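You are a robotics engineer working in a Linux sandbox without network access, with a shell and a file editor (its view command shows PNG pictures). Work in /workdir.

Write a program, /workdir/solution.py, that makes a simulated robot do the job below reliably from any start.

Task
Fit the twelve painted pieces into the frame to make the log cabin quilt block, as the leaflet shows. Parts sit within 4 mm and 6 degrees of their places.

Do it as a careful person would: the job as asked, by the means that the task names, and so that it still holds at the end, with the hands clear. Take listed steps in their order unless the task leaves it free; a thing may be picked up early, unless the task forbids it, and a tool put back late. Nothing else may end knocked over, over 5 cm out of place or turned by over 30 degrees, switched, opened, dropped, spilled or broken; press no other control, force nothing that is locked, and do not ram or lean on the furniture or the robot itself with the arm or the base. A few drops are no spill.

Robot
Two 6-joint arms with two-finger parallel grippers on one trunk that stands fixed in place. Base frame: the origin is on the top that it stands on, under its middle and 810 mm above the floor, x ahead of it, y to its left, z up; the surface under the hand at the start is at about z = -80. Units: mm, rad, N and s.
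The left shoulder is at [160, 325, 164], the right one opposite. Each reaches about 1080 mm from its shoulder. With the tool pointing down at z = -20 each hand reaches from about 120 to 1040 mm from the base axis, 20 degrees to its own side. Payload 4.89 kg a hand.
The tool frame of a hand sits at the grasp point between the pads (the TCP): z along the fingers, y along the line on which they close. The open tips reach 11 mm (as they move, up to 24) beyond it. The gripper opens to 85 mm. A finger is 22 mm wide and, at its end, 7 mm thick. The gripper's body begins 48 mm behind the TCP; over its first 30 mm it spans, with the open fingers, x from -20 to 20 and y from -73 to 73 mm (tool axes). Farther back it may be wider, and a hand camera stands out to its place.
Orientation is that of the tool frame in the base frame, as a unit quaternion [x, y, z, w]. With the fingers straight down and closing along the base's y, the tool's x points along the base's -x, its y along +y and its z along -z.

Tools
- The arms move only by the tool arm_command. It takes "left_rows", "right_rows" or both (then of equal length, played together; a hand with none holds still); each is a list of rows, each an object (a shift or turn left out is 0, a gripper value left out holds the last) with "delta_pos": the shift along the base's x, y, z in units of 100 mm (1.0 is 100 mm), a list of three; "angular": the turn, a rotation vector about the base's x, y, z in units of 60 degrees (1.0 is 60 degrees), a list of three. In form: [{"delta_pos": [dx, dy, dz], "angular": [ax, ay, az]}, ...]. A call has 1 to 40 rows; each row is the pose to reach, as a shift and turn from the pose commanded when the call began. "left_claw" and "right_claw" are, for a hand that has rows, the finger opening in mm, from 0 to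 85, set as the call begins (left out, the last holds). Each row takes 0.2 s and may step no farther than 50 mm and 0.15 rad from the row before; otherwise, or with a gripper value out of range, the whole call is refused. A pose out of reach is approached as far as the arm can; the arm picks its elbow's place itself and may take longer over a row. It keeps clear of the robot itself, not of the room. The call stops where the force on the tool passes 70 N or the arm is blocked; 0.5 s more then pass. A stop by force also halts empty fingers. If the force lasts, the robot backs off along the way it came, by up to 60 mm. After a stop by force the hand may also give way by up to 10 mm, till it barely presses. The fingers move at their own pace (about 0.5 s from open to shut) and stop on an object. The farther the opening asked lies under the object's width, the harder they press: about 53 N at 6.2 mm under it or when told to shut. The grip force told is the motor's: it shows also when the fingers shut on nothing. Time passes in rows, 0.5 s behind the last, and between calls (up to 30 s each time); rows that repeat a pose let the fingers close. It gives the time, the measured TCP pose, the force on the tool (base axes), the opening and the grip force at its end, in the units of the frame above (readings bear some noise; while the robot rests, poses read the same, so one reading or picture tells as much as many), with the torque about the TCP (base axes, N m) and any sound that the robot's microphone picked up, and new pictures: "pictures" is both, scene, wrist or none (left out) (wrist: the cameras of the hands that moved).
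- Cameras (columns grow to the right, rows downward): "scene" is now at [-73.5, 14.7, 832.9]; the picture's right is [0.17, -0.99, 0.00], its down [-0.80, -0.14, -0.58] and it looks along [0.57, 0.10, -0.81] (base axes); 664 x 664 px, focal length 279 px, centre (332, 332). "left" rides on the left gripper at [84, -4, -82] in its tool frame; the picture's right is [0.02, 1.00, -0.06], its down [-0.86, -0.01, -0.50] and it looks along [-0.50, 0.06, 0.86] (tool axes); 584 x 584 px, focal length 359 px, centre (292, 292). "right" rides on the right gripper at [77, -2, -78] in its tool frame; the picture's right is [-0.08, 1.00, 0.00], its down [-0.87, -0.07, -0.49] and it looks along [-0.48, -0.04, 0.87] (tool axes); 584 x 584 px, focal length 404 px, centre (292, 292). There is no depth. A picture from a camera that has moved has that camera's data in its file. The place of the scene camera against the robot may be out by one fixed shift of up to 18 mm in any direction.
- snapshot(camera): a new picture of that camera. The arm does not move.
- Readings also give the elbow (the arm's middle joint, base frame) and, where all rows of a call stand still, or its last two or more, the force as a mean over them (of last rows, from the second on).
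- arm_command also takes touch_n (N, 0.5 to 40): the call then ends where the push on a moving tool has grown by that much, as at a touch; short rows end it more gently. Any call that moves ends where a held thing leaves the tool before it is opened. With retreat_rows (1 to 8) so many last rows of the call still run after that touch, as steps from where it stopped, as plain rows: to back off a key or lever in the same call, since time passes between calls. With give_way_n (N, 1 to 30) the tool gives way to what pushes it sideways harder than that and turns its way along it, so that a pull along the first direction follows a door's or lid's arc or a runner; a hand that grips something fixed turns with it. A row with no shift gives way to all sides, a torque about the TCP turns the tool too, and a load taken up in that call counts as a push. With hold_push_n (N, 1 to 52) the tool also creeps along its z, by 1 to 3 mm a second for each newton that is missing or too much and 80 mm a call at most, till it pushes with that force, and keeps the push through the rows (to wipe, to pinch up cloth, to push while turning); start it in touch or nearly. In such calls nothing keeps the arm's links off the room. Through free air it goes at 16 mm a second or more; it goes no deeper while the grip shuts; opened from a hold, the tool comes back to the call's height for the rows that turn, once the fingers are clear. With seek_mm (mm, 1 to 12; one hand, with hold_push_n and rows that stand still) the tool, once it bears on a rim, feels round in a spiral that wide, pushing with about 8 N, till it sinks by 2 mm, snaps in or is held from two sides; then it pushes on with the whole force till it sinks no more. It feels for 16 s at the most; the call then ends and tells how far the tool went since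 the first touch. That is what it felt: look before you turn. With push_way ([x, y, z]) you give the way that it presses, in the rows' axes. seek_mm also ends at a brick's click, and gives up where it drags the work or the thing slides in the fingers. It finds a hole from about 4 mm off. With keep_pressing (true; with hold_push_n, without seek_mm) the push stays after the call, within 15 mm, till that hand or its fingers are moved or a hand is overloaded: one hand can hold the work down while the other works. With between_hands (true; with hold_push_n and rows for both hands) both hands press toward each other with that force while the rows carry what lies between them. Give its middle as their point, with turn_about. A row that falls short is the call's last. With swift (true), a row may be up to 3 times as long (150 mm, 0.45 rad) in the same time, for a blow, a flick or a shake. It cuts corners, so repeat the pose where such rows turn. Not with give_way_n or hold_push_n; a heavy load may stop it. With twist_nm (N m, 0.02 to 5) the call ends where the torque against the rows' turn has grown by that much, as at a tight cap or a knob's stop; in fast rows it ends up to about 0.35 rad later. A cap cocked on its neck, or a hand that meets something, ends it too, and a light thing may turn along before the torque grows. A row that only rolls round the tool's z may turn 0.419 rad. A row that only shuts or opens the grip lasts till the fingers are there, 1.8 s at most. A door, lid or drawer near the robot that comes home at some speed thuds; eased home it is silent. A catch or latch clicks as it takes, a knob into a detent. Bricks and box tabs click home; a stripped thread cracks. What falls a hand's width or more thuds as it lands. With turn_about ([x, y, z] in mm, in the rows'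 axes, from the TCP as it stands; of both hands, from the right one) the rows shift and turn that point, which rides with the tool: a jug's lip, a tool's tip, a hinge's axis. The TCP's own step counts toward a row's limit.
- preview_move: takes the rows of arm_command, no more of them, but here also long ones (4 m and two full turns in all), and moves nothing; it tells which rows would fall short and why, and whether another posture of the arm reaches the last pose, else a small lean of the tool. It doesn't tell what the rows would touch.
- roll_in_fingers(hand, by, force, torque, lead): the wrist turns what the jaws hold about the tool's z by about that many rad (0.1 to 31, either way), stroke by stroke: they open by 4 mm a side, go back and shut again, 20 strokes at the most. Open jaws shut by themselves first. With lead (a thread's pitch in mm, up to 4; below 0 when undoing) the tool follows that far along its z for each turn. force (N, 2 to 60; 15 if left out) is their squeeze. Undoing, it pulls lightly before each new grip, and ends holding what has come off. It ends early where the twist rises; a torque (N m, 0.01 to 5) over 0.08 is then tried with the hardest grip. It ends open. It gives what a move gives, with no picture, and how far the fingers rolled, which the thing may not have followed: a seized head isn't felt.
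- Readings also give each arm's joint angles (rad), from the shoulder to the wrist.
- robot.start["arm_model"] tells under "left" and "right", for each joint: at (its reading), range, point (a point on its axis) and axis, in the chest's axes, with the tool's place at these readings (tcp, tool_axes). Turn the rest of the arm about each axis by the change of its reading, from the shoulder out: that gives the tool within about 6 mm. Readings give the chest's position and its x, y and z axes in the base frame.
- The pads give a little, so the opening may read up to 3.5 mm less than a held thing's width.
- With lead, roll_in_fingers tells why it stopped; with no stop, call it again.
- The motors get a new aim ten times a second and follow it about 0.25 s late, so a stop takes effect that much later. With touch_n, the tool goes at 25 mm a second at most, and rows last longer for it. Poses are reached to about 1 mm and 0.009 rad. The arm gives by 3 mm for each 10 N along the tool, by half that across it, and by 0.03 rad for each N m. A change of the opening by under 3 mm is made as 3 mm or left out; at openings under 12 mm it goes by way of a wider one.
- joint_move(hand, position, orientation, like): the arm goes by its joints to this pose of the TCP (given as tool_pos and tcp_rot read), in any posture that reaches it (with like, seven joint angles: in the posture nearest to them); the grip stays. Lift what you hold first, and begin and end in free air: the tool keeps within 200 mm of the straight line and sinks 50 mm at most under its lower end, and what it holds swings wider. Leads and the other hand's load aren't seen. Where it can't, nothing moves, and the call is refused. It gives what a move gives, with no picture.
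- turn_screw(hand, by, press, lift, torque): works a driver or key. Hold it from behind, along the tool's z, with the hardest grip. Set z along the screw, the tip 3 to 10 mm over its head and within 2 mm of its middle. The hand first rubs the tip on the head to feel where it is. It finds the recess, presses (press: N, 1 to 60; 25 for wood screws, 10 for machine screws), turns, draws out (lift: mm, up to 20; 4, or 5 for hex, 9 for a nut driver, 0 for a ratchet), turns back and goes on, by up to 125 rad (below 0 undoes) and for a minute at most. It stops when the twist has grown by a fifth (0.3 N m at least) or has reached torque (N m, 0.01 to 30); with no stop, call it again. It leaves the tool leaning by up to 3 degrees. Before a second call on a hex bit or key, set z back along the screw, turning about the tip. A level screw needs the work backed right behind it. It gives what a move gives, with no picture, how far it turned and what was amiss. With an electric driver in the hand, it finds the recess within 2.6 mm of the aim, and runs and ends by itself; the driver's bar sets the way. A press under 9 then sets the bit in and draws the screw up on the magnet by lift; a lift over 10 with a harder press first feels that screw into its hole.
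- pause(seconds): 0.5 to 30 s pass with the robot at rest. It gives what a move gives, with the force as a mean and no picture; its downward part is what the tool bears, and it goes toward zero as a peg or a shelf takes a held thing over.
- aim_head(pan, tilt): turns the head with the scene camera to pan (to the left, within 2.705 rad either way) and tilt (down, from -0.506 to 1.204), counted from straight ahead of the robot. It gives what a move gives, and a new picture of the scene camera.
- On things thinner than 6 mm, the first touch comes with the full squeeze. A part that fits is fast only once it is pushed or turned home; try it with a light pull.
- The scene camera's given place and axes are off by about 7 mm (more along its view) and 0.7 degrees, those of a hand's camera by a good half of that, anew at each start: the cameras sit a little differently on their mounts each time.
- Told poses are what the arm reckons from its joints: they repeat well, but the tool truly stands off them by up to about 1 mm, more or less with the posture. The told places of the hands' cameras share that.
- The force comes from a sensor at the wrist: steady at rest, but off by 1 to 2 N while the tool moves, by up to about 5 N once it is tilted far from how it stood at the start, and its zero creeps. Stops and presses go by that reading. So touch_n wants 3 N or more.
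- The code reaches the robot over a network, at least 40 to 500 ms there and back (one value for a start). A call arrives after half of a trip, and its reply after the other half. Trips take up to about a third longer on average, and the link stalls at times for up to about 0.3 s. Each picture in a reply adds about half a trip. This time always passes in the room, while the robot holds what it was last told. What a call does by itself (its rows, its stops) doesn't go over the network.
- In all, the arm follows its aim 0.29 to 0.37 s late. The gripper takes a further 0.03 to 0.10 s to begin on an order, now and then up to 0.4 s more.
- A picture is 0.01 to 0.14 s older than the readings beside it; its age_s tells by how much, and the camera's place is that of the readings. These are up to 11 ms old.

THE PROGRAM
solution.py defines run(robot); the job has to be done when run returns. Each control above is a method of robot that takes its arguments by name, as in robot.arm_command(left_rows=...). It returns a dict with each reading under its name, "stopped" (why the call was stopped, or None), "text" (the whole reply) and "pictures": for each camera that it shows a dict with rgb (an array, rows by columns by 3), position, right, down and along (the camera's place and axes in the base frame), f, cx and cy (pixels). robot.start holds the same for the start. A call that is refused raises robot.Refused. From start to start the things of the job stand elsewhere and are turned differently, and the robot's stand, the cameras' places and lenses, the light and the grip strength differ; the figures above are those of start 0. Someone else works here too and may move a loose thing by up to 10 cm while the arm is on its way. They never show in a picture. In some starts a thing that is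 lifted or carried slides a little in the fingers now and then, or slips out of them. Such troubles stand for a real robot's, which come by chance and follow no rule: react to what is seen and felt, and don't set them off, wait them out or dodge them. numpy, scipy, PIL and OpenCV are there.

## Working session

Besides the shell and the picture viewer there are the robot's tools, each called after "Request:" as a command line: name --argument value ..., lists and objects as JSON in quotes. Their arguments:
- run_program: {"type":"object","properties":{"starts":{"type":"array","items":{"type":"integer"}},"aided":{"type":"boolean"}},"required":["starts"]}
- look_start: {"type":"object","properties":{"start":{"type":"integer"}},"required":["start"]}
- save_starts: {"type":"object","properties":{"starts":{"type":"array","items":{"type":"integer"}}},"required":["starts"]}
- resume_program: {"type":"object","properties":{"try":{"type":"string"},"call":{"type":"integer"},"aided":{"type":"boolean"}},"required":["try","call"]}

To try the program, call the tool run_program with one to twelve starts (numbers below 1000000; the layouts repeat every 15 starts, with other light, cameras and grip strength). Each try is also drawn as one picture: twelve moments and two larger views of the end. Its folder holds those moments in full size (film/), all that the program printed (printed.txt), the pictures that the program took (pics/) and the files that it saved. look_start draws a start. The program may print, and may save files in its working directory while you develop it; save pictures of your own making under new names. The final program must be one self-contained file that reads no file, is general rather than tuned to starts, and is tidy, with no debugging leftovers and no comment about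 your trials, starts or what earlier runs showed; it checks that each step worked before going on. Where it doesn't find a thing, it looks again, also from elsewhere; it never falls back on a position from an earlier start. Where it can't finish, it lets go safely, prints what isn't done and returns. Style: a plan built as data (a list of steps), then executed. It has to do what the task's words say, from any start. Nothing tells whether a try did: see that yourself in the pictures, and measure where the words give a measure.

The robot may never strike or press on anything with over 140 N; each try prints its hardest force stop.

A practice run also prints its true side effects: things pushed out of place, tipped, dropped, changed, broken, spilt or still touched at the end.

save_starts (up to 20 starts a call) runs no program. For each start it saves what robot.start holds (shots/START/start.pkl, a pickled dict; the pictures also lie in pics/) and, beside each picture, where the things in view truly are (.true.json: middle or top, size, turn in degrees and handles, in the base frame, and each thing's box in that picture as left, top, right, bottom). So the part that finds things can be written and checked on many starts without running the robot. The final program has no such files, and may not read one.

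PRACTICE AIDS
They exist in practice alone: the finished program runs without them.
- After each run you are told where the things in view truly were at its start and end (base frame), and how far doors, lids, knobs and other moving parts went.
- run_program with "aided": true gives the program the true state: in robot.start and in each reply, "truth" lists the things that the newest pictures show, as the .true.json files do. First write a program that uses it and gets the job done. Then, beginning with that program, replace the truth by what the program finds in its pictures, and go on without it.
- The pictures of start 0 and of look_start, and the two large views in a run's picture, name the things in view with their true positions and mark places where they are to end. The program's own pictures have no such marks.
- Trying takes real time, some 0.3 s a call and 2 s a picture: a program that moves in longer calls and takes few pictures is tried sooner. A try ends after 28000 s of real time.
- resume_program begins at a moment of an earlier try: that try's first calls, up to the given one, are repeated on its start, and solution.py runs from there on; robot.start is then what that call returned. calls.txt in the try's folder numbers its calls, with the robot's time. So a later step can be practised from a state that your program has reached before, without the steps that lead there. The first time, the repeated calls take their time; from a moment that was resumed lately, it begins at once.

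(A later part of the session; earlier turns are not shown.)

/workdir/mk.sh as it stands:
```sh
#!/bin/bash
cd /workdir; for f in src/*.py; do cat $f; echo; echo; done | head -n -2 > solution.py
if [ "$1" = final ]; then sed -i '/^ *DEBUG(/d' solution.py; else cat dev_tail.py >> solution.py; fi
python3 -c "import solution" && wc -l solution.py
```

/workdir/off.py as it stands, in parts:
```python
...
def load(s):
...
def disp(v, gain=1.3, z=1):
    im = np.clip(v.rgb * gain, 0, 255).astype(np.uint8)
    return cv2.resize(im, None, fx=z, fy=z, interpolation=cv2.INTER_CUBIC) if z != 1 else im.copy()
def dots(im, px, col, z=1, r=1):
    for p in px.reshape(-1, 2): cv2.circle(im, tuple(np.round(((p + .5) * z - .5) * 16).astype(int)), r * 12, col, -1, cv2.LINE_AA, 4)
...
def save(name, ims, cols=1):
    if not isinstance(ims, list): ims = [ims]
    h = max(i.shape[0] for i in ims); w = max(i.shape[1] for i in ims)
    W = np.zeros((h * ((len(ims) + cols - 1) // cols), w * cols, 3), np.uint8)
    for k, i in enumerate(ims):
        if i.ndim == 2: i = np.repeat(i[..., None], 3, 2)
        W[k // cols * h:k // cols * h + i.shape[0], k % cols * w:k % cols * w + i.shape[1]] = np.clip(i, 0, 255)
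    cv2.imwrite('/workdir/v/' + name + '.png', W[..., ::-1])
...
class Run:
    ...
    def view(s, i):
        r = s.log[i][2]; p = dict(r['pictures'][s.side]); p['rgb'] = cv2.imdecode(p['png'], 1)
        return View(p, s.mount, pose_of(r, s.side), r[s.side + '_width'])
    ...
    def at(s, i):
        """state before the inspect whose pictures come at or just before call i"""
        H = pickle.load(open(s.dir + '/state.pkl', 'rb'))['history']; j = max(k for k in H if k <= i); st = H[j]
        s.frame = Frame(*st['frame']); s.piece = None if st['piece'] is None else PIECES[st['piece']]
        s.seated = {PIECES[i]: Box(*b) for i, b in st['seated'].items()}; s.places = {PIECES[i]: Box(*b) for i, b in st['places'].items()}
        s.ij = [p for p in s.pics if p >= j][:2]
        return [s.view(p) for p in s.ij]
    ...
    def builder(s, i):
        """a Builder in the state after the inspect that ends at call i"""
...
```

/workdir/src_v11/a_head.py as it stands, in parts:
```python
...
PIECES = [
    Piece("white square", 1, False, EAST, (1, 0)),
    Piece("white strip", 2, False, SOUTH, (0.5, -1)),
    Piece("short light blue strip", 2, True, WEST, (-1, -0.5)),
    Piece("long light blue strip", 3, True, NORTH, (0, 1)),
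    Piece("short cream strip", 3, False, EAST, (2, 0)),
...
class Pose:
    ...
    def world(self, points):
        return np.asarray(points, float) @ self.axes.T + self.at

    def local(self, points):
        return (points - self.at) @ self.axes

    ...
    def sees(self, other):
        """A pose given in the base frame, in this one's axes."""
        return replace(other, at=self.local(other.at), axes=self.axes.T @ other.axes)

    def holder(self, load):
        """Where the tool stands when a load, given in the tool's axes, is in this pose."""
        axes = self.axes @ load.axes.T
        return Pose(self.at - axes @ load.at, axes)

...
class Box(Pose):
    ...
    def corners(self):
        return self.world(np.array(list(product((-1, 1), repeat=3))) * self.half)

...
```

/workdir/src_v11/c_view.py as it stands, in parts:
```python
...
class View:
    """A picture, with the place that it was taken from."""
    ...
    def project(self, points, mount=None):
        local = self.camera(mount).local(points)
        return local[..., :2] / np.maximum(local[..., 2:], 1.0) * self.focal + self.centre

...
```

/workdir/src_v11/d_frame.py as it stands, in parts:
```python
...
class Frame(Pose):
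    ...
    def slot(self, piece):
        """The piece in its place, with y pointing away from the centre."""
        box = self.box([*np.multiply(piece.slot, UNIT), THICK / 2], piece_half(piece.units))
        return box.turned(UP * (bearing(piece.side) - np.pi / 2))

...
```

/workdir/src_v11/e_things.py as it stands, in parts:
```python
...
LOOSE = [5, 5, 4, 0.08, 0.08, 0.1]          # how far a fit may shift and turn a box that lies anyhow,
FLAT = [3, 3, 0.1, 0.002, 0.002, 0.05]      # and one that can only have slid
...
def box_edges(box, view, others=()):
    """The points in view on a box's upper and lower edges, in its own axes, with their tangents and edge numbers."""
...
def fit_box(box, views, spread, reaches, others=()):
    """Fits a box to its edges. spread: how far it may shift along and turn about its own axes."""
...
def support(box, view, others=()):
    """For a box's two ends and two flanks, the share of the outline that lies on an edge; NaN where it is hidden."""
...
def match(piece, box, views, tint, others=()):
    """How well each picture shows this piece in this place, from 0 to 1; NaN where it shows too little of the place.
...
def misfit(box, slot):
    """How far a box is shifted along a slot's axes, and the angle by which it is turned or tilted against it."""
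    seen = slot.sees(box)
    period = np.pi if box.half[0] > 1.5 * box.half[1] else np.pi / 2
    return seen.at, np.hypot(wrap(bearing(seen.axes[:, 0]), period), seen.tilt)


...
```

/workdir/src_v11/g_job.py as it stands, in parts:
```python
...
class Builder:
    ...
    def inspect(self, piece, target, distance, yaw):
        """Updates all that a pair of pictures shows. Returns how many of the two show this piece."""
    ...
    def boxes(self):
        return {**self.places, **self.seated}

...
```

View /workdir/v/a.png

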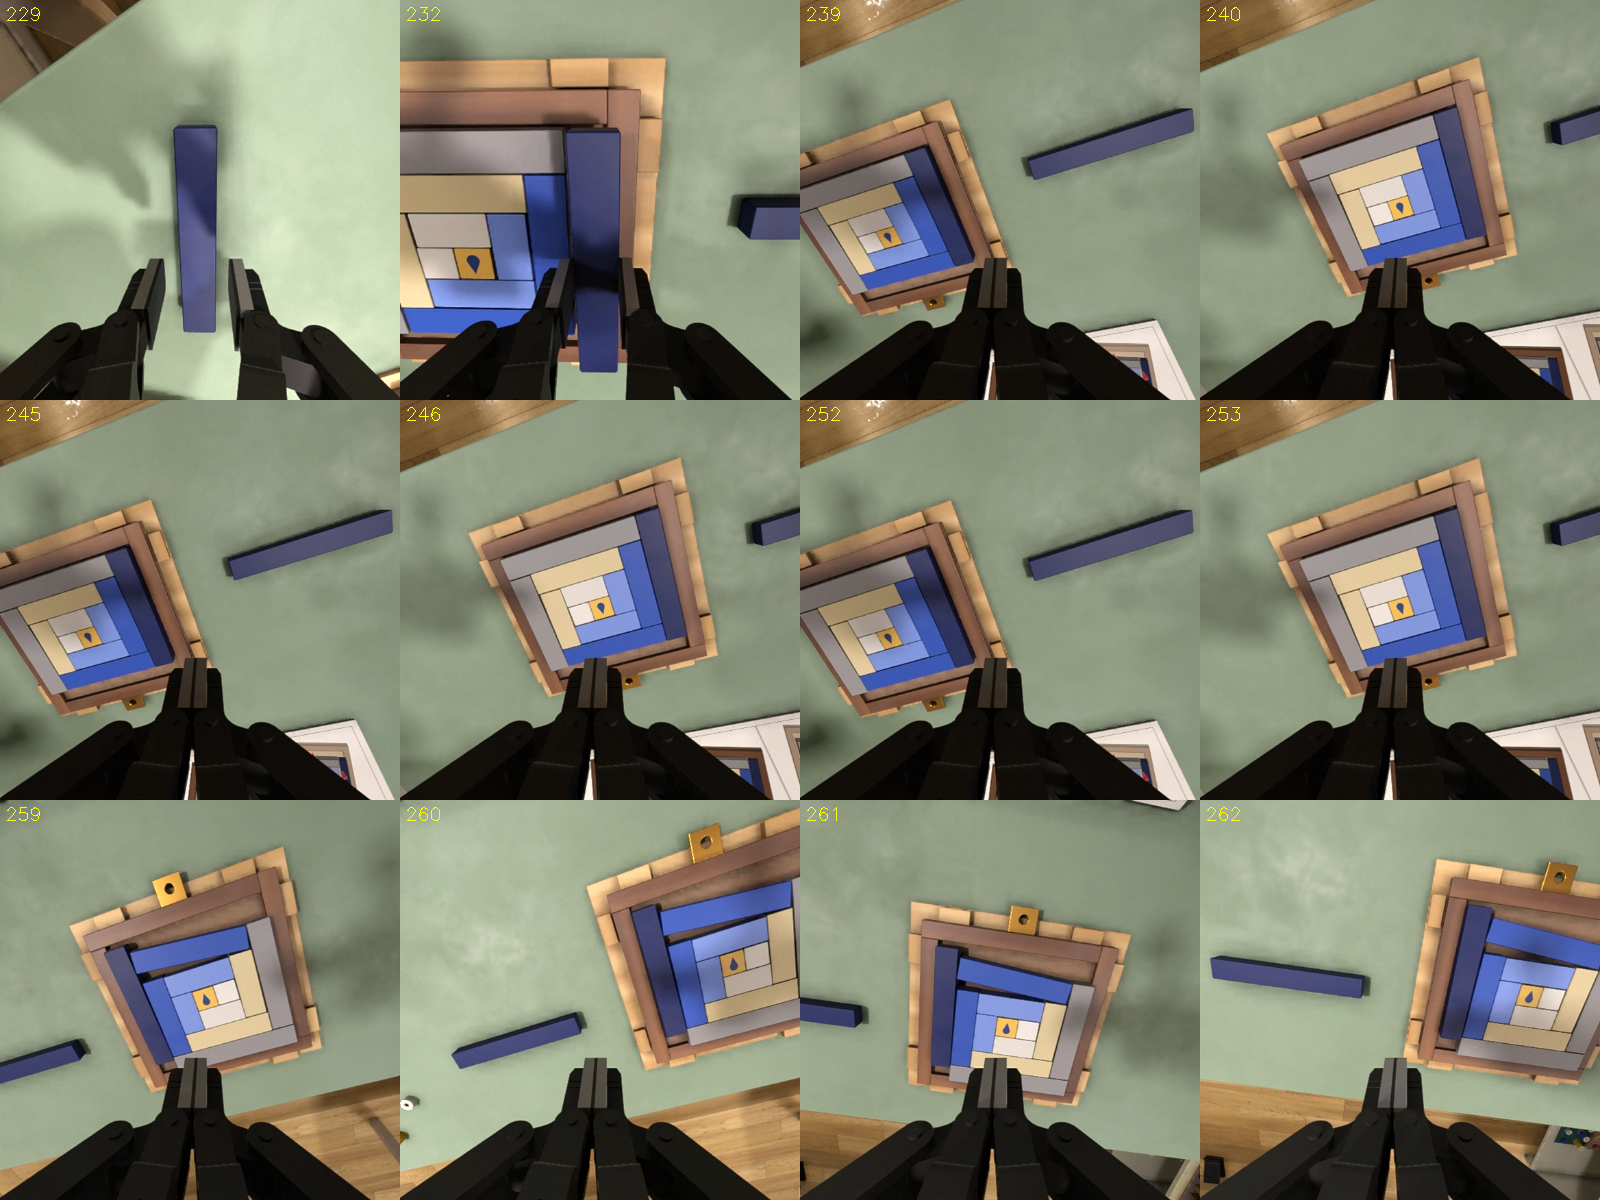

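```bash
cd /workdir && ./mk.sh && cat off.py && cat pv.py
```

```text
1753 solution.py
import glob, pickle, os, re, sys
def load_src(g):
    for f in sorted(glob.glob('/workdir/src/*.py')): exec(compile(open(f).read(), f, 'exec'), g)
load_src(globals())
np.set_printoptions(precision=2, suppress=True, linewidth=170)
RUNS = {int(re.search(r'start(\d+)', d).group(1)): d for d in sorted(glob.glob('/workdir/runs/00[89]*') + glob.glob('/workdir/runs/010*'))}
def pose_of(r, side): return Pose(np.array(r[side+'_tool_pos']), Rotation.from_quat(r[side+'_tcp_rot']).as_matrix())
def load(s):
    log = pickle.load(open((RUNS[s] if s in RUNS else s) + '/log.pkl', 'rb'))
    side = [list(r['pictures'])[0] for n, k, r in log[1:] if r['pictures']][0]
    mount = np.zeros(8)
    views = [View(r['pictures'][side], mount, pose_of(r, side), r[side+'_width']) for n, k, r in log[1:] if side in r['pictures']]
    top = [pose_of(r, side).at[2] - 23.7 for n, k, r in log[1:] if 'touch_n' in k][0]
    truth = {}
    for n, k, r in log:
        for t in r.get('truth') or []:
            truth[(t['name'], tuple(t.get('centre', t.get('top', ()))))] = t
    return log, side, mount, views, top, list(truth.values())
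def disp(v, gain=1.3, z=1):
    im = np.clip(v.rgb * gain, 0, 255).astype(np.uint8)
    return cv2.resize(im, None, fx=z, fy=z, interpolation=cv2.INTER_CUBIC) if z != 1 else im.copy()
def dots(im, px, col, z=1, r=1):
    for p in px.reshape(-1, 2): cv2.circle(im, tuple(np.round(((p + .5) * z - .5) * 16).astype(int)), r * 12, col, -1, cv2.LINE_AA, 4)
def lines(im, px, col, z=1, closed=True):
    cv2.polylines(im, [np.round(((np.clip(px, -3000, 3000) + .5) * z - .5) * 16).astype(np.int32)], closed, col, 1, cv2.LINE_AA, 4)
def save(name, ims, cols=1):
    if not isinstance(ims, list): ims = [ims]
    h = max(i.shape[0] for i in ims); w = max(i.shape[1] for i in ims)
    W = np.zeros((h * ((len(ims) + cols - 1) // cols), w * cols, 3), np.uint8)
    for k, i in enumerate(ims):
        if i.ndim == 2: i = np.repeat(i[..., None], 3, 2)
        W[k // cols * h:k // cols * h + i.shape[0], k % cols * w:k % cols * w + i.shape[1]] = np.clip(i, 0, 255)
    cv2.imwrite('/workdir/v/' + name + '.png', W[..., ::-1])
def fitted(s):
    log, side, mount, V, top, truth = load(s)
    at, axes, k, m = pickle.load(open('/workdir/fits.pkl', 'rb'))[s]
    mount[:] = m
    return log, side, mount, V, truth, Frame(at, axes, k)
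def true_boxes(truth, k):
    """truth boxes with piece index (by length, order within the same length is by list order and not known)"""
    out = []
    for t in truth:
        if t['name'].startswith('painted'):
            n = round(t['size'][0] / k / 24)
            half = np.array([24 * n - .5, 23.5, 18]) * k / 2
            if 60 < t['tilt'] < 120: half = half[[0, 2, 1]]
            out.append((n, Box(np.array(t['centre']), turn(UP * np.radians(t['yaw'])), half), t['tilt']))
    return out
def draw_box(im, v, b, col, z=1, label=None):
    q = np.array([[-1,-1,1],[1,-1,1],[1,1,1],[-1,1,1]])
    lines(im, v.project(b.world(q * b.half)), col, z)
    if label: cv2.putText(im, label, tuple((v.project(b.top) * z).astype(int)), 0, .4, (255,255,0), 1)
def true_k(truth, k0):
    ks = np.arange(k0 - .02, k0 + .02, .0001); ok = np.ones(len(ks), bool)
    for t in truth:
        if t['name'].startswith('painted'):
            n = round(t['size'][0] / k0 / 24); nom = [24 * n - .5, 23.5, 18]
        elif t['name'] == 'block frame': nom = [204, 230]
        else: continue
        for a, b in zip(nom, t['size']): ok &= np.abs(a * ks - b) <= .51
    return ks[ok].mean(), np.ptp(ks[ok]) / 2
DEBUG = lambda *a: None
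class Run:
    def __init__(s, d):
        d = sorted(glob.glob(f'/workdir/runs/{d}*'))[-1] if not os.path.isdir(f'/workdir/runs/{d}') else f'/workdir/runs/{d}'
        s.dir = d; s.log = pickle.load(open(d + '/log.pkl', 'rb')); st = pickle.load(open(d + '/state.pkl', 'rb'))
        s.frame = Frame(*st['frame']); s.mount = st['mount']; s.tint = st['tint']; s.side = st['side']; s.leaflet = Box(*st['leaflet'])
        s.seated = {PIECES[i]: Box(*b) for i, b in st['seated'].items()}; s.places = {PIECES[i]: Box(*b) for i, b in st['places'].items()}
        s.pics = [i for i, (n, k, r) in enumerate(s.log) if s.side in r['pictures']]
    def view(s, i):
        r = s.log[i][2]; p = dict(r['pictures'][s.side]); p['rgb'] = cv2.imdecode(p['png'], 1)
        return View(p, s.mount, pose_of(r, s.side), r[s.side + '_width'])
    def pose(s, i): return pose_of(s.log[i][2], s.side)
    def show(s, a, b):
        for i in range(a, b + 1):
            n, k, r = s.log[i]
            print(i, r['time_s'], len(k.get(s.side + '_rows', [])), {a: round(b, 1) for a, b in k.items() if isinstance(b, float)}, s.frame.local(s.pose(i).world([0, 0, 23.7])), yaw_and_lean(s.pose(i).axes)[1][:2] * 1e3, r[s.side + '_contact_force'], r[s.side + '_width'], r[s.side + '_finger_force'], (r['stopped'] or '')[:70], '*' * len(r['pictures']))
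    def at(s, i):
        """state before the inspect whose pictures come at or just before call i"""
        H = pickle.load(open(s.dir + '/state.pkl', 'rb'))['history']; j = max(k for k in H if k <= i); st = H[j]
        s.frame = Frame(*st['frame']); s.piece = None if st['piece'] is None else PIECES[st['piece']]
        s.seated = {PIECES[i]: Box(*b) for i, b in st['seated'].items()}; s.places = {PIECES[i]: Box(*b) for i, b in st['places'].items()}
        s.ij = [p for p in s.pics if p >= j][:2]
        return [s.view(p) for p in s.ij]
    def truth(s, i, near=130):
        for t in s.log[i][2].get('truth') or []:
            l = s.frame.local(np.array(t['centre']))
            if t['name'].startswith('painted') and np.abs(l).max() < near: print('   true', round(t['size'][0] / 24 / s.frame.scale), l.round(0), round(t['yaw'] - np.degrees(bearing(s.frame.axes[:, 0]))) % 180, t['tilt'])
    def builder(s, i):
        """a Builder in the state after the inspect that ends at call i"""
        class Rb: start = s.log[0][2]
        b = Builder(Rb); b.arm = b.arms[s.side == 'right']; V = s.at(i)
        b.arm.mount = s.mount; b.arm.leaflet = s.leaflet; b.arm.reply = s.log[i][2]; b.arm.aim = b.arm.pose
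        b.frame, b.tint, b.places, b.seated = s.frame, s.tint, dict(s.places), dict(s.seated)
        b.note_table(Table(b.frame, [s.view(p) for p in s.pics[2:9]], b.tint, []))
        it = iter(V); b.look = lambda *a: next(it)
        b.inspect(s.piece, s.places[s.piece].top if s.piece in s.places else s.frame.at, 0, 0)
        return b
from off import *
R=Run(sys.argv[1]);a,b=int(sys.argv[2]),int(sys.argv[3]);R.show(a,b)
ims=[]
for i in R.pics:
    if a<=i<=b:
        im=disp(R.view(i));cv2.putText(im,str(i),(5,20),0,.6,(255,255,0));ims.append(im)
save('a',ims,3)
```

Request:
run_program --starts '[40016]' --aided true

```text
start 40016: the program ran to its end; ended at 716 s after 229 calls; force stops 0; side effects: none; picture: runs/039_start40016/film.png
truly, at the start (base frame, mm): painted square middle [704.0, -420.0, -62.0], turned -168.0 degrees; painted strip middle [498.0, -300.0, -62.0], turned -37.0 degrees; painted strip middle [752.0, -90.0, -62.0], turned 126.0 degrees; painted strip middle [555.0, -302.0, -62.0], turned -91.0 degrees; painted strip middle [1114.0, -293.0, -62.0], turned 42.0 degrees; painted strip middle [1052.0, -108.0, -62.0], turned -135.0 degrees; painted strip middle [485.0, -83.0, -62.0], turned -174.0 degrees; painted strip middle [939.0, -423.0, -62.0], turned 156.0 degrees; painted strip middle [915.0, -75.0, -62.0], turned 165.0 degrees; painted strip middle [485.0, -173.0, -62.0], turned 173.0 degrees; painted strip middle [432.0, -409.0, -62.0], turned 150.0 degrees; painted strip middle [1020.0, -222.0, -62.0], turned 179.0 degrees; block frame middle [753.0, -251.0, -53.0], turned 178.0 degrees
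truly, at the end (base frame, mm): painted square middle [728.0, -236.0, -48.0], turned 178.0 degrees; painted strip middle [741.0, -213.0, -48.0], turned -2.0 degrees; painted strip middle [777.0, -226.0, -48.0], turned 88.0 degrees; painted strip middle [751.0, -261.0, -48.0], turned 178.0 degrees; painted strip middle [703.0, -235.0, -48.0], turned 88.0 degrees; painted strip middle [741.0, -188.0, -48.0], turned 178.0 degrees; painted strip middle [801.0, -226.0, -48.0], turned 88.0 degrees; painted strip middle [750.0, -285.0, -48.0], turned 178.0 degrees; painted strip middle [678.0, -234.0, -48.0], turned 88.0 degrees; painted strip middle [741.0, -163.0, -48.0], turned 178.0 degrees; painted strip middle [825.0, -226.0, -48.0], turned 88.0 degrees; painted strip middle [750.0, -310.0, -48.0], turned 179.0 degrees; block frame middle [752.0, -250.0, -53.0], turned 178.0 degrees; block leaflet middle [824.0, -579.0, 62.0], turned 176.0 degrees
[228] The block is complete.
```

```bash
cd /workdir && cat runs/038_start40016/pics/239_right.json | tr -d ' \n'; echo; tail -n 32 runs/039_start40016/debug.txt | cut -c1-170
cat > t90.py <<'E'
import off, json
from off import *
R=Run('039_start40016')
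def uview(d,n,R=R,width=0):
    J=json.load(open(f'runs/{d}/pics/{n:03d}_{R.side}.json')); J['rgb']=cv2.imread(f'runs/{d}/pics/{n:03d}_{R.side}.png')[...,::-1].copy()
    v0=R.view(R.pics[3]); rel=v0.tool.sees(v0.given)
    g=Pose(np.array(J['position']),np.stack([J['right'],J['down'],J['along']],1))
    return View(J,R.mount,g.holder(rel),width)
if __name__=='__main__':
    H=pickle.load(open(R.dir+'/state.pkl','rb'))['history']
    i=[k for k,st in H.items() if st['piece']==10][-1]; print(i)
    R.at(i); places,seated=dict(R.places),dict(R.seated)
    b=R.builder(i); off.DEBUG=print
    for a,c in ((239,240),(245,246),(252,253)):
        b.places,b.seated=dict(places),dict(seated); b.frame=R.frame
        V=[uview('038_start40016',a),uview('038_start40016',c)]
        it=iter(V); b.look=lambda *a: next(it)
        p=PIECES[10]
        print(b.inspect(p,b.places[p].top,0,0), p in b.seated, misfit(b.boxes()[p],b.frame.slot(p)), b.boxes()[p].tilt, b.boxes()[p].on_side)
E
python3 t90.py
```

```text
{"position":[929.4,-144.2,214.1],"right":[0.941,-0.337,-0.0316],"down":[-0.3042,-0.883,0.3576],"along":[-0.1483,-0.3268,-0.9334],"f":366.7,"cx":292.0,"cy":292.0,"age_s":0.048}
[190]   frame share 1 0.838
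[190]   frame moved [ 0.1  -0.08  0.  ] -1.9
[190] load [-0.32  0.13 28.05] [ 0.   -0.02  2.33]
[192] in [ 0.72 -2.21 10.18] [0.0, -0.8, -0.2]
[193] down [ 0.78 -2.07  4.97] [-0.8, -1.2, 1.0] tip 0.1
[197]   frame share 2 0.924
[197]   frame moved [ 1.23 -0.07 -0.  ] 4.6
[197] short navy strip [-1.25 -0.56  0.  ] 0.004 0.0 []
[200] long navy strip [-267.04  -95.84  -13.3 ] 0.002 0.0 []
[200] grip 11 False [ 72.  -0. -10.] [0. 0.] 24 40
[202] last look True [ nan 1.   0.88 1.  ] [-0.72 -0.06  0.  ]
[204] edge 175
[204] edge after 175
[210] long navy strip [-164.   102.4  -13.3] 0.265 0.0 []
[210] grip 11 True [ 8.   0.  -4.4] [0. 0.] 24 24
[212] last look True [1.   0.99 1.   0.98] [ 0.57 -0.03  0.02]
[214] edge 315
[214] edge after 315
[215] held [ nan 1.   0.84 1.  ]
[215]   frame share 1 0.816
[215]   frame moved [0.15 0.06 0.  ] -2.4
[215] load [-8.   -0.02 28.58] [0.   0.01 2.64]
[217] in [-0.19 -1.95  9.94] [-0.9, -2.0, 0.3]
[219] end [ 1.6  -2.19  8.08] [2.4, -0.9, -0.3]
[221] down [ 0.97 -2.12  4.43] [-0.4, -0.9, 1.0] tip 0.1
[225]   frame share 2 0.875
[225]   frame moved [ 0.28 -1.52  0.  ] 0.3
[225] long navy strip [ 0.39 -0.45  0.  ] 0.0 0.0 []
[227]   frame share 2 0.81
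[227]   frame moved [0.08 0.31 0.  ] -0.2
[228] ** The block is complete.
[229] ** RESULT 12 mm [1.  1.5 1.  0.6 0.9 0.8 0.4 1.1 1.1 0.5 0.9 0.7] deg 0.5 tilts [0] cpu 87 t 715.8
196
  frame share 2 0.9174603174603174
  frame moved [ 1.42  0.29 -0.  ] 2.7
2 False (array([-1.37, -0.7 ,  2.46]), np.float64(0.023700992704382983)) 0.02360904589644127 False
  frame share 2 0.9075342465753424
  frame moved [ 1.6   0.32 -0.  ] 0.6
2 False (array([-1.42, -0.78,  2.47]), np.float64(0.021232446194293125)) 0.021114509789842216 False
  frame share 2 0.941747572815534
  frame moved [1.65 0.18 0.  ] 1.1
2 False (array([-1.25, -0.76,  2.41]), np.float64(0.022307940569686643)) 0.022081924572978872 False
```

```bash
cd /workdir && cat > t91.py <<'E'
from t90 import *
i=196; R.at(i); places,seated=dict(R.places),dict(R.seated); b=R.builder(i); p=PIECES[10]
ims=[]
for V in ([uview('038_start40016',252),uview('038_start40016',253)], R.at(i)):
    b.places,b.seated=dict(places),dict(seated); b.frame=R.frame
    it=iter(V); b.look=lambda *a: next(it); b.inspect(p,b.places[p].top,0,0)
    box=b.boxes()[p]; print(b.frame.local(box.corners()).round(1))
    for q in PIECES[:10]: print(q.name, misfit(b.boxes()[q], b.frame.slot(q)))
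    for v in V:
        c=v.project(box.top); z=3
        im=disp(v,1.9,z)
        x,y=(c*z).astype(int); ims.append(im[max(y-390,0):y+390,max(x-210,0):x+210])
save('a',ims,4)
E
python3 t91.py
```

```text
[[-61.1 -86.8   0.9]
 [-61.2 -87.2  19.3]
 [-85.1 -86.7   0.8]
 [-85.2 -87.1  19.2]
 [-60.6  60.    4.1]
 [-60.7  59.6  22.5]
 [-84.6  60.1   3.9]
 [-84.7  59.7  22.4]]
white square (array([-0.43, -0.46,  0.  ]), np.float64(0.002792923710101446))
white strip (array([ 0.1 , -0.61,  0.  ]), np.float64(0.003329437987445716))
short light blue strip (array([ 0.85, -0.8 ,  0.  ]), np.float64(0.00011053611773040512))
long light blue strip (array([0.88, 0.46, 0.  ]), np.float64(0.004004888163398366))
short cream strip (array([-1.2 ,  0.03,  0.  ]), np.float64(0.005255501795137797))
long cream strip (array([-0.39, -1.1 ,  0.  ]), np.float64(0.0021652158004411993))
short blue strip (array([ 1.1 , -1.15,  0.  ]), np.float64(0.0014803405376120438))
long blue strip (array([1.25, 1.15, 0.  ]), np.float64(0.004769101696986013))
short grey strip (array([-1.79,  0.66,  0.  ]), np.float64(0.0012395498204750253))
long grey strip (array([-0.49, -1.27,  0.  ]), np.float64(0.0033725284404140304))
[[-84.8  59.9   0. ]
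 [-84.8  59.9  18.4]
 [-60.8  59.8   0. ]
 [-60.8  59.8  18.4]
 [-85.4 -86.9   0. ]
 [-85.4 -86.9  18.4]
 [-61.4 -87.    0. ]
 [-61.4 -87.   18.4]]
white square (array([-0.53, -0.51,  0.  ]), np.float64(0.004147346864816156))
white strip (array([ 0.3 , -0.68,  0.  ]), np.float64(0.003366036323030379))
short light blue strip (array([ 0.74, -0.69,  0.  ]), np.float64(0.0026921761476452516))
long light blue strip (array([0.69, 0.46, 0.  ]), np.float64(0.003376966026631691))
short cream strip (array([-1.3 , -0.14,  0.  ]), np.float64(0.00021839562156282638))
long cream strip (array([-0.3 , -0.92,  0.  ]), np.float64(0.0011920888062533573))
short blue strip (array([ 1.03, -1.02,  0.  ]), np.float64(0.0031920233425048045))
long blue strip (array([1.17, 1.13, 0.  ]), np.float64(0.0016164317423278654))
short grey strip (array([-1.87,  0.52,  0.  ]), np.float64(0.0003601406748142434))
long grey strip (array([-0.51, -0.31,  0.  ]), np.float64(0.0011819281650096492))
```

View /workdir/v/a.png

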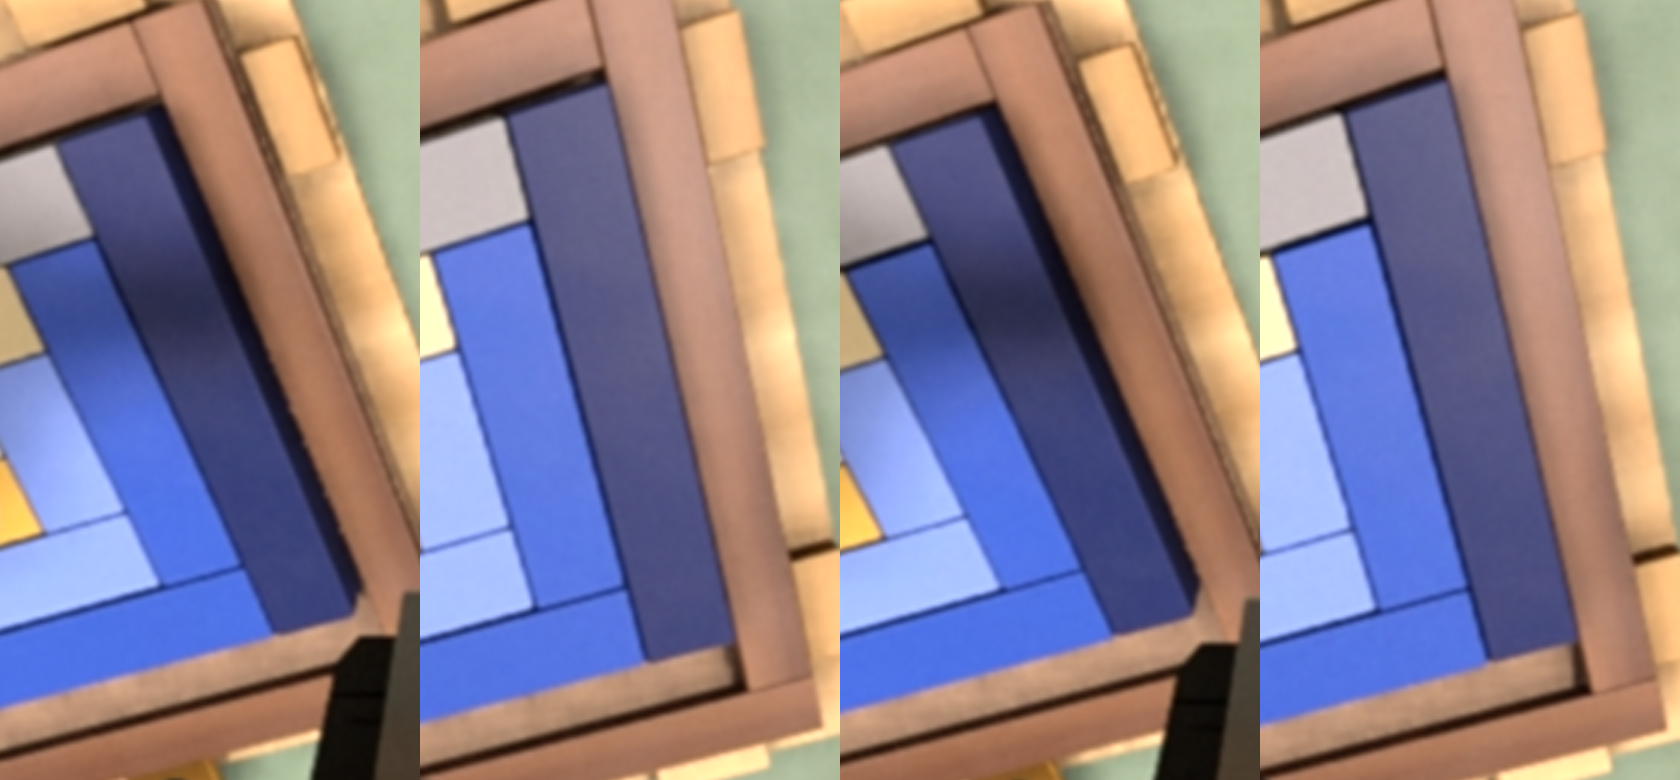

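```bash
cd /workdir && cat > t92.py <<'E'
from t90 import *
i=196; R.at(i); places,seated=dict(R.places),dict(R.seated); b=R.builder(i); p=PIECES[10]
ims=[]
V=[uview('038_start40016',252),uview('038_start40016',253)]
b.places,b.seated=dict(places),dict(seated); b.frame=R.frame
_w=off.weigh
def w(g,views,frame,tint,others):
    r=_w(g,views,frame,tint,others)
    for m,q,box,a in r:
        if q==p: print(round(m,3),a,misfit(box,frame.slot(p)),box.on_side,[support(box,v,others) for v in views])
    global O; O=others
    return r
off.weigh=w
it=iter(V); b.look=lambda *a: next(it); b.inspect(p,b.places[p].top,0,0)
box=b.boxes()[p]
flat=fit_box(b.frame.slot(p),V,FLAT,[5,3,2,1.5],O); print('flat',misfit(flat,b.frame.slot(p)),match(p,flat,V,b.tint,O),match(p,box,V,b.tint,O))
for reaches in ([6],[6,4],[6,4,2.5],[6,4,2.5,1.5],[4,2.5,1.5],[2.5,1.5],[1.5,1.5]):
    f=fit_box(flat,V,LOOSE,reaches,O); print(reaches,misfit(f,b.frame.slot(p)),match(p,f,V,b.tint,O))
for bx in (box,flat):
    for v in V:
        c=v.project(box.top); z=4
        im=disp(v,1.9,z); pts,_,_=box_edges(bx,v,O); dots(im,v.project(bx.world(pts)),(255,255,0),z,2)
        x,y=(c*z).astype(int); ims.append(im[max(y-450,0):y+400,max(x-210,0):x+210])
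save('a',ims,4)
E
python3 t92.py
```

```text
0.566 2 (array([-1.25, -0.76,  2.41]), np.float64(0.022307940569686643)) False [array([1.  , 1.  , 0.87, 0.95]), array([0.97, 1.  , 1.  , 0.99])]
0.019 1 (array([ 2.93,  0.13, -5.85]), np.float64(0.06252039105182482)) False [array([ nan, 0.86, 0.19, 0.  ]), array([1.  , 1.  , 0.92, 0.99])]
0.508 2 (array([ 1.66, -0.69,  0.  ]), np.float64(0.004559567564638813)) False [array([ nan, 0.96, 0.86, 0.34]), array([1.  , 0.94, 1.  , 0.97])]
flat (array([-1.52, -0.55,  0.01]), np.float64(0.0032455091363595818)) [0.33 0.51] [0.93 0.98]
[6] (array([-1.29, -0.78,  2.3 ]), np.float64(0.019978241082609993)) [0.92 0.98]
[6, 4] (array([-1.3 , -0.77,  2.39]), np.float64(0.020455591528086254)) [0.93 0.98]
[6, 4, 2.5] (array([-1.29, -0.77,  2.42]), np.float64(0.021049851206062193)) [0.93 0.99]
[6, 4, 2.5, 1.5] (array([-1.26, -0.77,  2.41]), np.float64(0.02223328233517273)) [0.93 0.99]
[4, 2.5, 1.5] (array([-1.26, -0.77,  2.42]), np.float64(0.022176067616014566)) [0.93 0.99]
[2.5, 1.5] (array([-1.44, -0.76,  2.05]), np.float64(0.012488105557955662)) [0.69 0.78]
[1.5, 1.5] (array([-1.53, -0.75,  1.93]), np.float64(0.008237732344731113)) [0.54 0.63]
```

View /workdir/v/a.png

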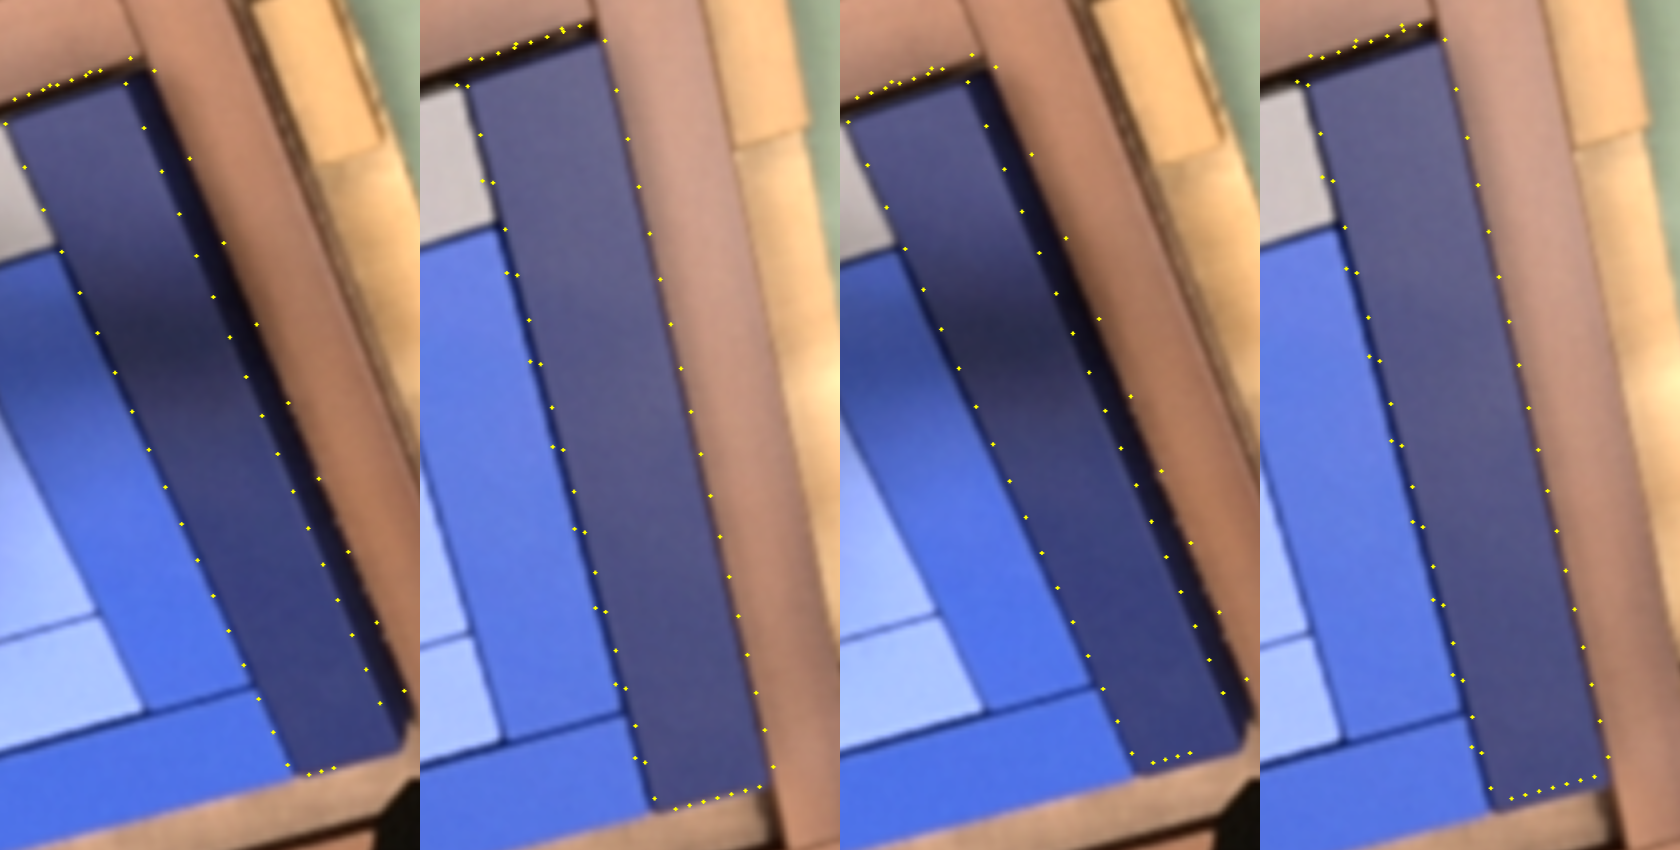

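```bash
cd /workdir && cat reg.py; echo ------; cat reg2.py; echo -----; cat ed.py; ls -d runs/*/log.pkl | cut -d/ -f2 | tr '\n' ' '
```

```text
"""regression over logged inspections: python3 reg.py TAG [runs glob ...]"""
from off import *
import multiprocessing as mp, time
cv2.setNumThreads(1)
_cand=candidates; KEY=[None,0]
os.makedirs('/tmp/cand',exist_ok=True)
def candidates(view,frame,tint,known):
    KEY[1]+=1; f=f'/tmp/cand/{KEY[0]}_{KEY[1]}.pkl'
    if os.path.exists(f) and not os.environ.get('FRESH'): return [(m,PIECES[i],Box(*b)) for m,i,b in pickle.load(open(f,'rb'))]
    c=[g for g in _cand(view,frame,tint,known) if np.abs(frame.local(g[2].at)).max()<150]
    pickle.dump([(m,PIECES.index(p),(b.at,b.axes,b.half)) for m,p,b in c],open(f,'wb')); return c
def truths(R,i):
    return [t for t in R.log[i][2].get('truth') or [] if t['name'].startswith('painted')]
def one(d):
    try: R=Run(d); H=pickle.load(open(R.dir+'/state.pkl','rb'))['history']
    except Exception as e: return []
    out=[]; last=None; same=0
    for j in sorted(H):
        if H[j]['piece'] is None: continue
        ij=[p for p in R.pics if p>=j][:2]
        if len(ij)<2: continue
        p=PIECES[H[j]['piece']]; fr=Frame(*H[j]['frame'])
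        ts=[t for t in truths(R,ij[1]) if round(t['size'][0]/24/fr.scale)==p.units]
        ts=[t for t in ts if np.abs(fr.local(np.array(t['centre']))).max()<135]
        ts=[t for t in ts if not any(np.linalg.norm(b[0]-t['centre'])<5 for i,b in H[j]['seated'].items() if PIECES[i]!=p)]
        if not ts: continue
        t=ts[0]; c=np.array(t['centre'],float)
        same=same+1 if last is not None and np.linalg.norm(last-c)<.5 else 0; last=c
        V=R.at(j)
        if same>7 or p in R.seated or max(np.linalg.norm(v.project(c)-[292,230]) for v in V)>150: continue
        t0=time.time(); KEY[:]=f'{d}_{j}',0
        fr=follow_frame(R.frame,V,[*R.places.values(),*R.seated.values(),R.frame.centre_square])
        seated={q:fr.carries(R.frame.sees(b)) for q,b in R.seated.items()}; lost=[]
        for q,b in list(seated.items()):
            others=[o for o in seated.values() if o is not b]+fr.solids()[:5]
            s=follow_piece(q,b,V,R.tint,others)
            if s and is_seated(s,fr.slot(q)): seated[q]=at_rest(s,fr)
            else: lost.append(q.name); R.places[q]=s or b; del seated[q]
        f=find_pieces(V,fr,R.tint,R.leaflet,{q:b for q,b in R.places.items() if np.abs(fr.local(b.at)).max()<150},seated,p)
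        slot=fr.slot(p); tl=slot.local(c); tt=min(t['tilt']%90,90-t['tilt']%90)
        r=dict(run=d,j=ij[1],name=p.name,true=tl,ttilt=tt,lost=[n for n in lost if not any(q.name==n and f[q][1]>1 and is_seated(f[q][0],fr.slot(q)) for q in f)],t=time.time()-t0,side=60<t['tilt']<120)
        if p in f:
            b,n=f[p]; r.update(n=n,err=slot.local(b.at)-tl,tilt=np.degrees(b.tilt),seated=is_seated(b,slot))
        out.append(r)
    return out
if __name__=='__main__':
    ds=sorted(os.path.basename(d) for g in (sys.argv[2:] or ['014','015','017']) for d in glob.glob(f'/workdir/runs/{g}*'))
    with mp.Pool(2) as P: res=sum(P.map(one,ds,1),[])
    pickle.dump(res,open(f'/tmp/reg_{sys.argv[1]}.pkl','wb'))
    E=[]
    for r in res:
        bad='n' not in r or r['n']<2 or np.linalg.norm(r['err'])>2.2 or abs(r['tilt']-r['ttilt'])>4 or (r['ttilt']==0 and r['tilt']>.1) or r['lost']
        if bad: print(r['run'][:3]+r['run'][9:],r['j'],r['name'][:-6],r['true'].round(),r['ttilt'],'|',*((r['n'],r['err'].round(1),round(r['tilt']),r['seated']) if 'n' in r else ['MISSED']),r['lost'] or '')
        if r.get('seated'): E.append(r['err'])
    print(len(res),'cases; seated',len(E),np.mean(E,0),np.std(E,0),np.abs(E).max(0),'time',np.mean([r['t'] for r in res]).round(1),max(r['t'] for r in res))
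------
"""regression for loose pieces on the table: python3 reg2.py runs..."""
from off import *
import multiprocessing as mp, time
cv2.setNumThreads(1)
def one(d):
    R=Run(d); H=pickle.load(open(R.dir+'/state.pkl','rb'))['history']; out=[]
    for j in sorted(H):
        if H[j]['piece'] is None or H[j]['piece'] not in H[j]['places']: continue
        p=PIECES[H[j]['piece']]; fr=Frame(*H[j]['frame']); b0=Box(*H[j]['places'][H[j]['piece']])
        if fr.spans(b0.at): continue
        V=R.at(j)
        if len(V)<2: continue
        ts=[(b,t) for n,b,t in true_boxes(R.log[R.ij[1]][2]['truth'],fr.scale) if n==p.units and np.linalg.norm(b.at-b0.at)<8]
        if not ts: continue
        others=[R.leaflet,*R.seated.values(),*fr.solids()[:5]]
        m,_,b,n=weigh([(p,b0)],V,fr,R.tint,others)[0]
        out.append((d,R.ij[1],p.name,m,n,b.local(ts[0][0].at),np.degrees(b.tilt),ts[0][1]))
    return out
if __name__=='__main__':
    ds=sorted(os.path.basename(d) for g in sys.argv[1:] for d in glob.glob(f'/workdir/runs/{g}*'))
    with mp.Pool(2) as P: res=sum(P.map(one,ds,1),[])
    for r in res:
        if r[4]<2 or r[3]<.5 or (r[6]>.1 and r[7]%90==0): print(r[0][:3]+r[0][9:],*r[1:3],round(r[3],2),r[4],r[5].round(1),round(r[6],1),r[7])
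    print(len(res),np.percentile([r[3] for r in res],[1,5,25,50]),np.std([r[5] for r in res],0))
-----
def sub(f,a,b):
    f='/workdir/'+f; s=open(f).read(); assert s.count(a)==1,(f,a,s.count(a)); open(f,'w').write(s.replace(a,b))
def cut(f,a,b,new):
    """replace from a up to (not including) b; b None = to the end"""
    f='/workdir/'+f; s=open(f).read(); assert s.count(a)==1,(f,a,s.count(a)); i=s.index(a); j=len(s) if b is None else s.index(b,i+1); open(f,'w').write(s[:i]+new+s[j:])
008_start0 008_start6 009_start16 009_start17 009_start18 009_start19 009_start20 009_start22 009_start23 009_start24 009_start25 009_start26 009_start27 009_start28 010_start29 011_start28 012_start28 013_start20 013_start28 014_start15 014_start21 014_start22 014_start24 014_start27 014_start28 015_start15 015_start24 015_start28 016_start15 016_start24 016_start28 017_start16 017_start17 017_start18 017_start19 017_start23 017_start25 017_start26 017_start29 018_start18 019_start30 019_start31 019_start35 019_start36 019_start37 019_start39 019_start41 019_start42 019_start44 020_start32 020_start33 020_start34 020_start38 020_start40 020_start43 021_start32 021_start45 021_start46 021_start47 021_start48 021_start49 021_start50 021_start51 021_start52 021_start53 021_start54 021_start55 022_start50 023_start51 024_start51 025_start51 026_start56 026_start57 026_start58 026_start59 026_start60 026_start61 026_start62 026_start63 026_start64 026_start65 026_start67 026_start68 027_start75 027_start78 027_start80 027_start81 027_start85 027_start87 031_start102 031_start103 031_start104 031_start109 031_start114 031_start115 031_start116 031_start9008 032_start103 032_start62 032_start67 034_start20007 034_start20011 036_start103 036_start30002 039_start40016 
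```

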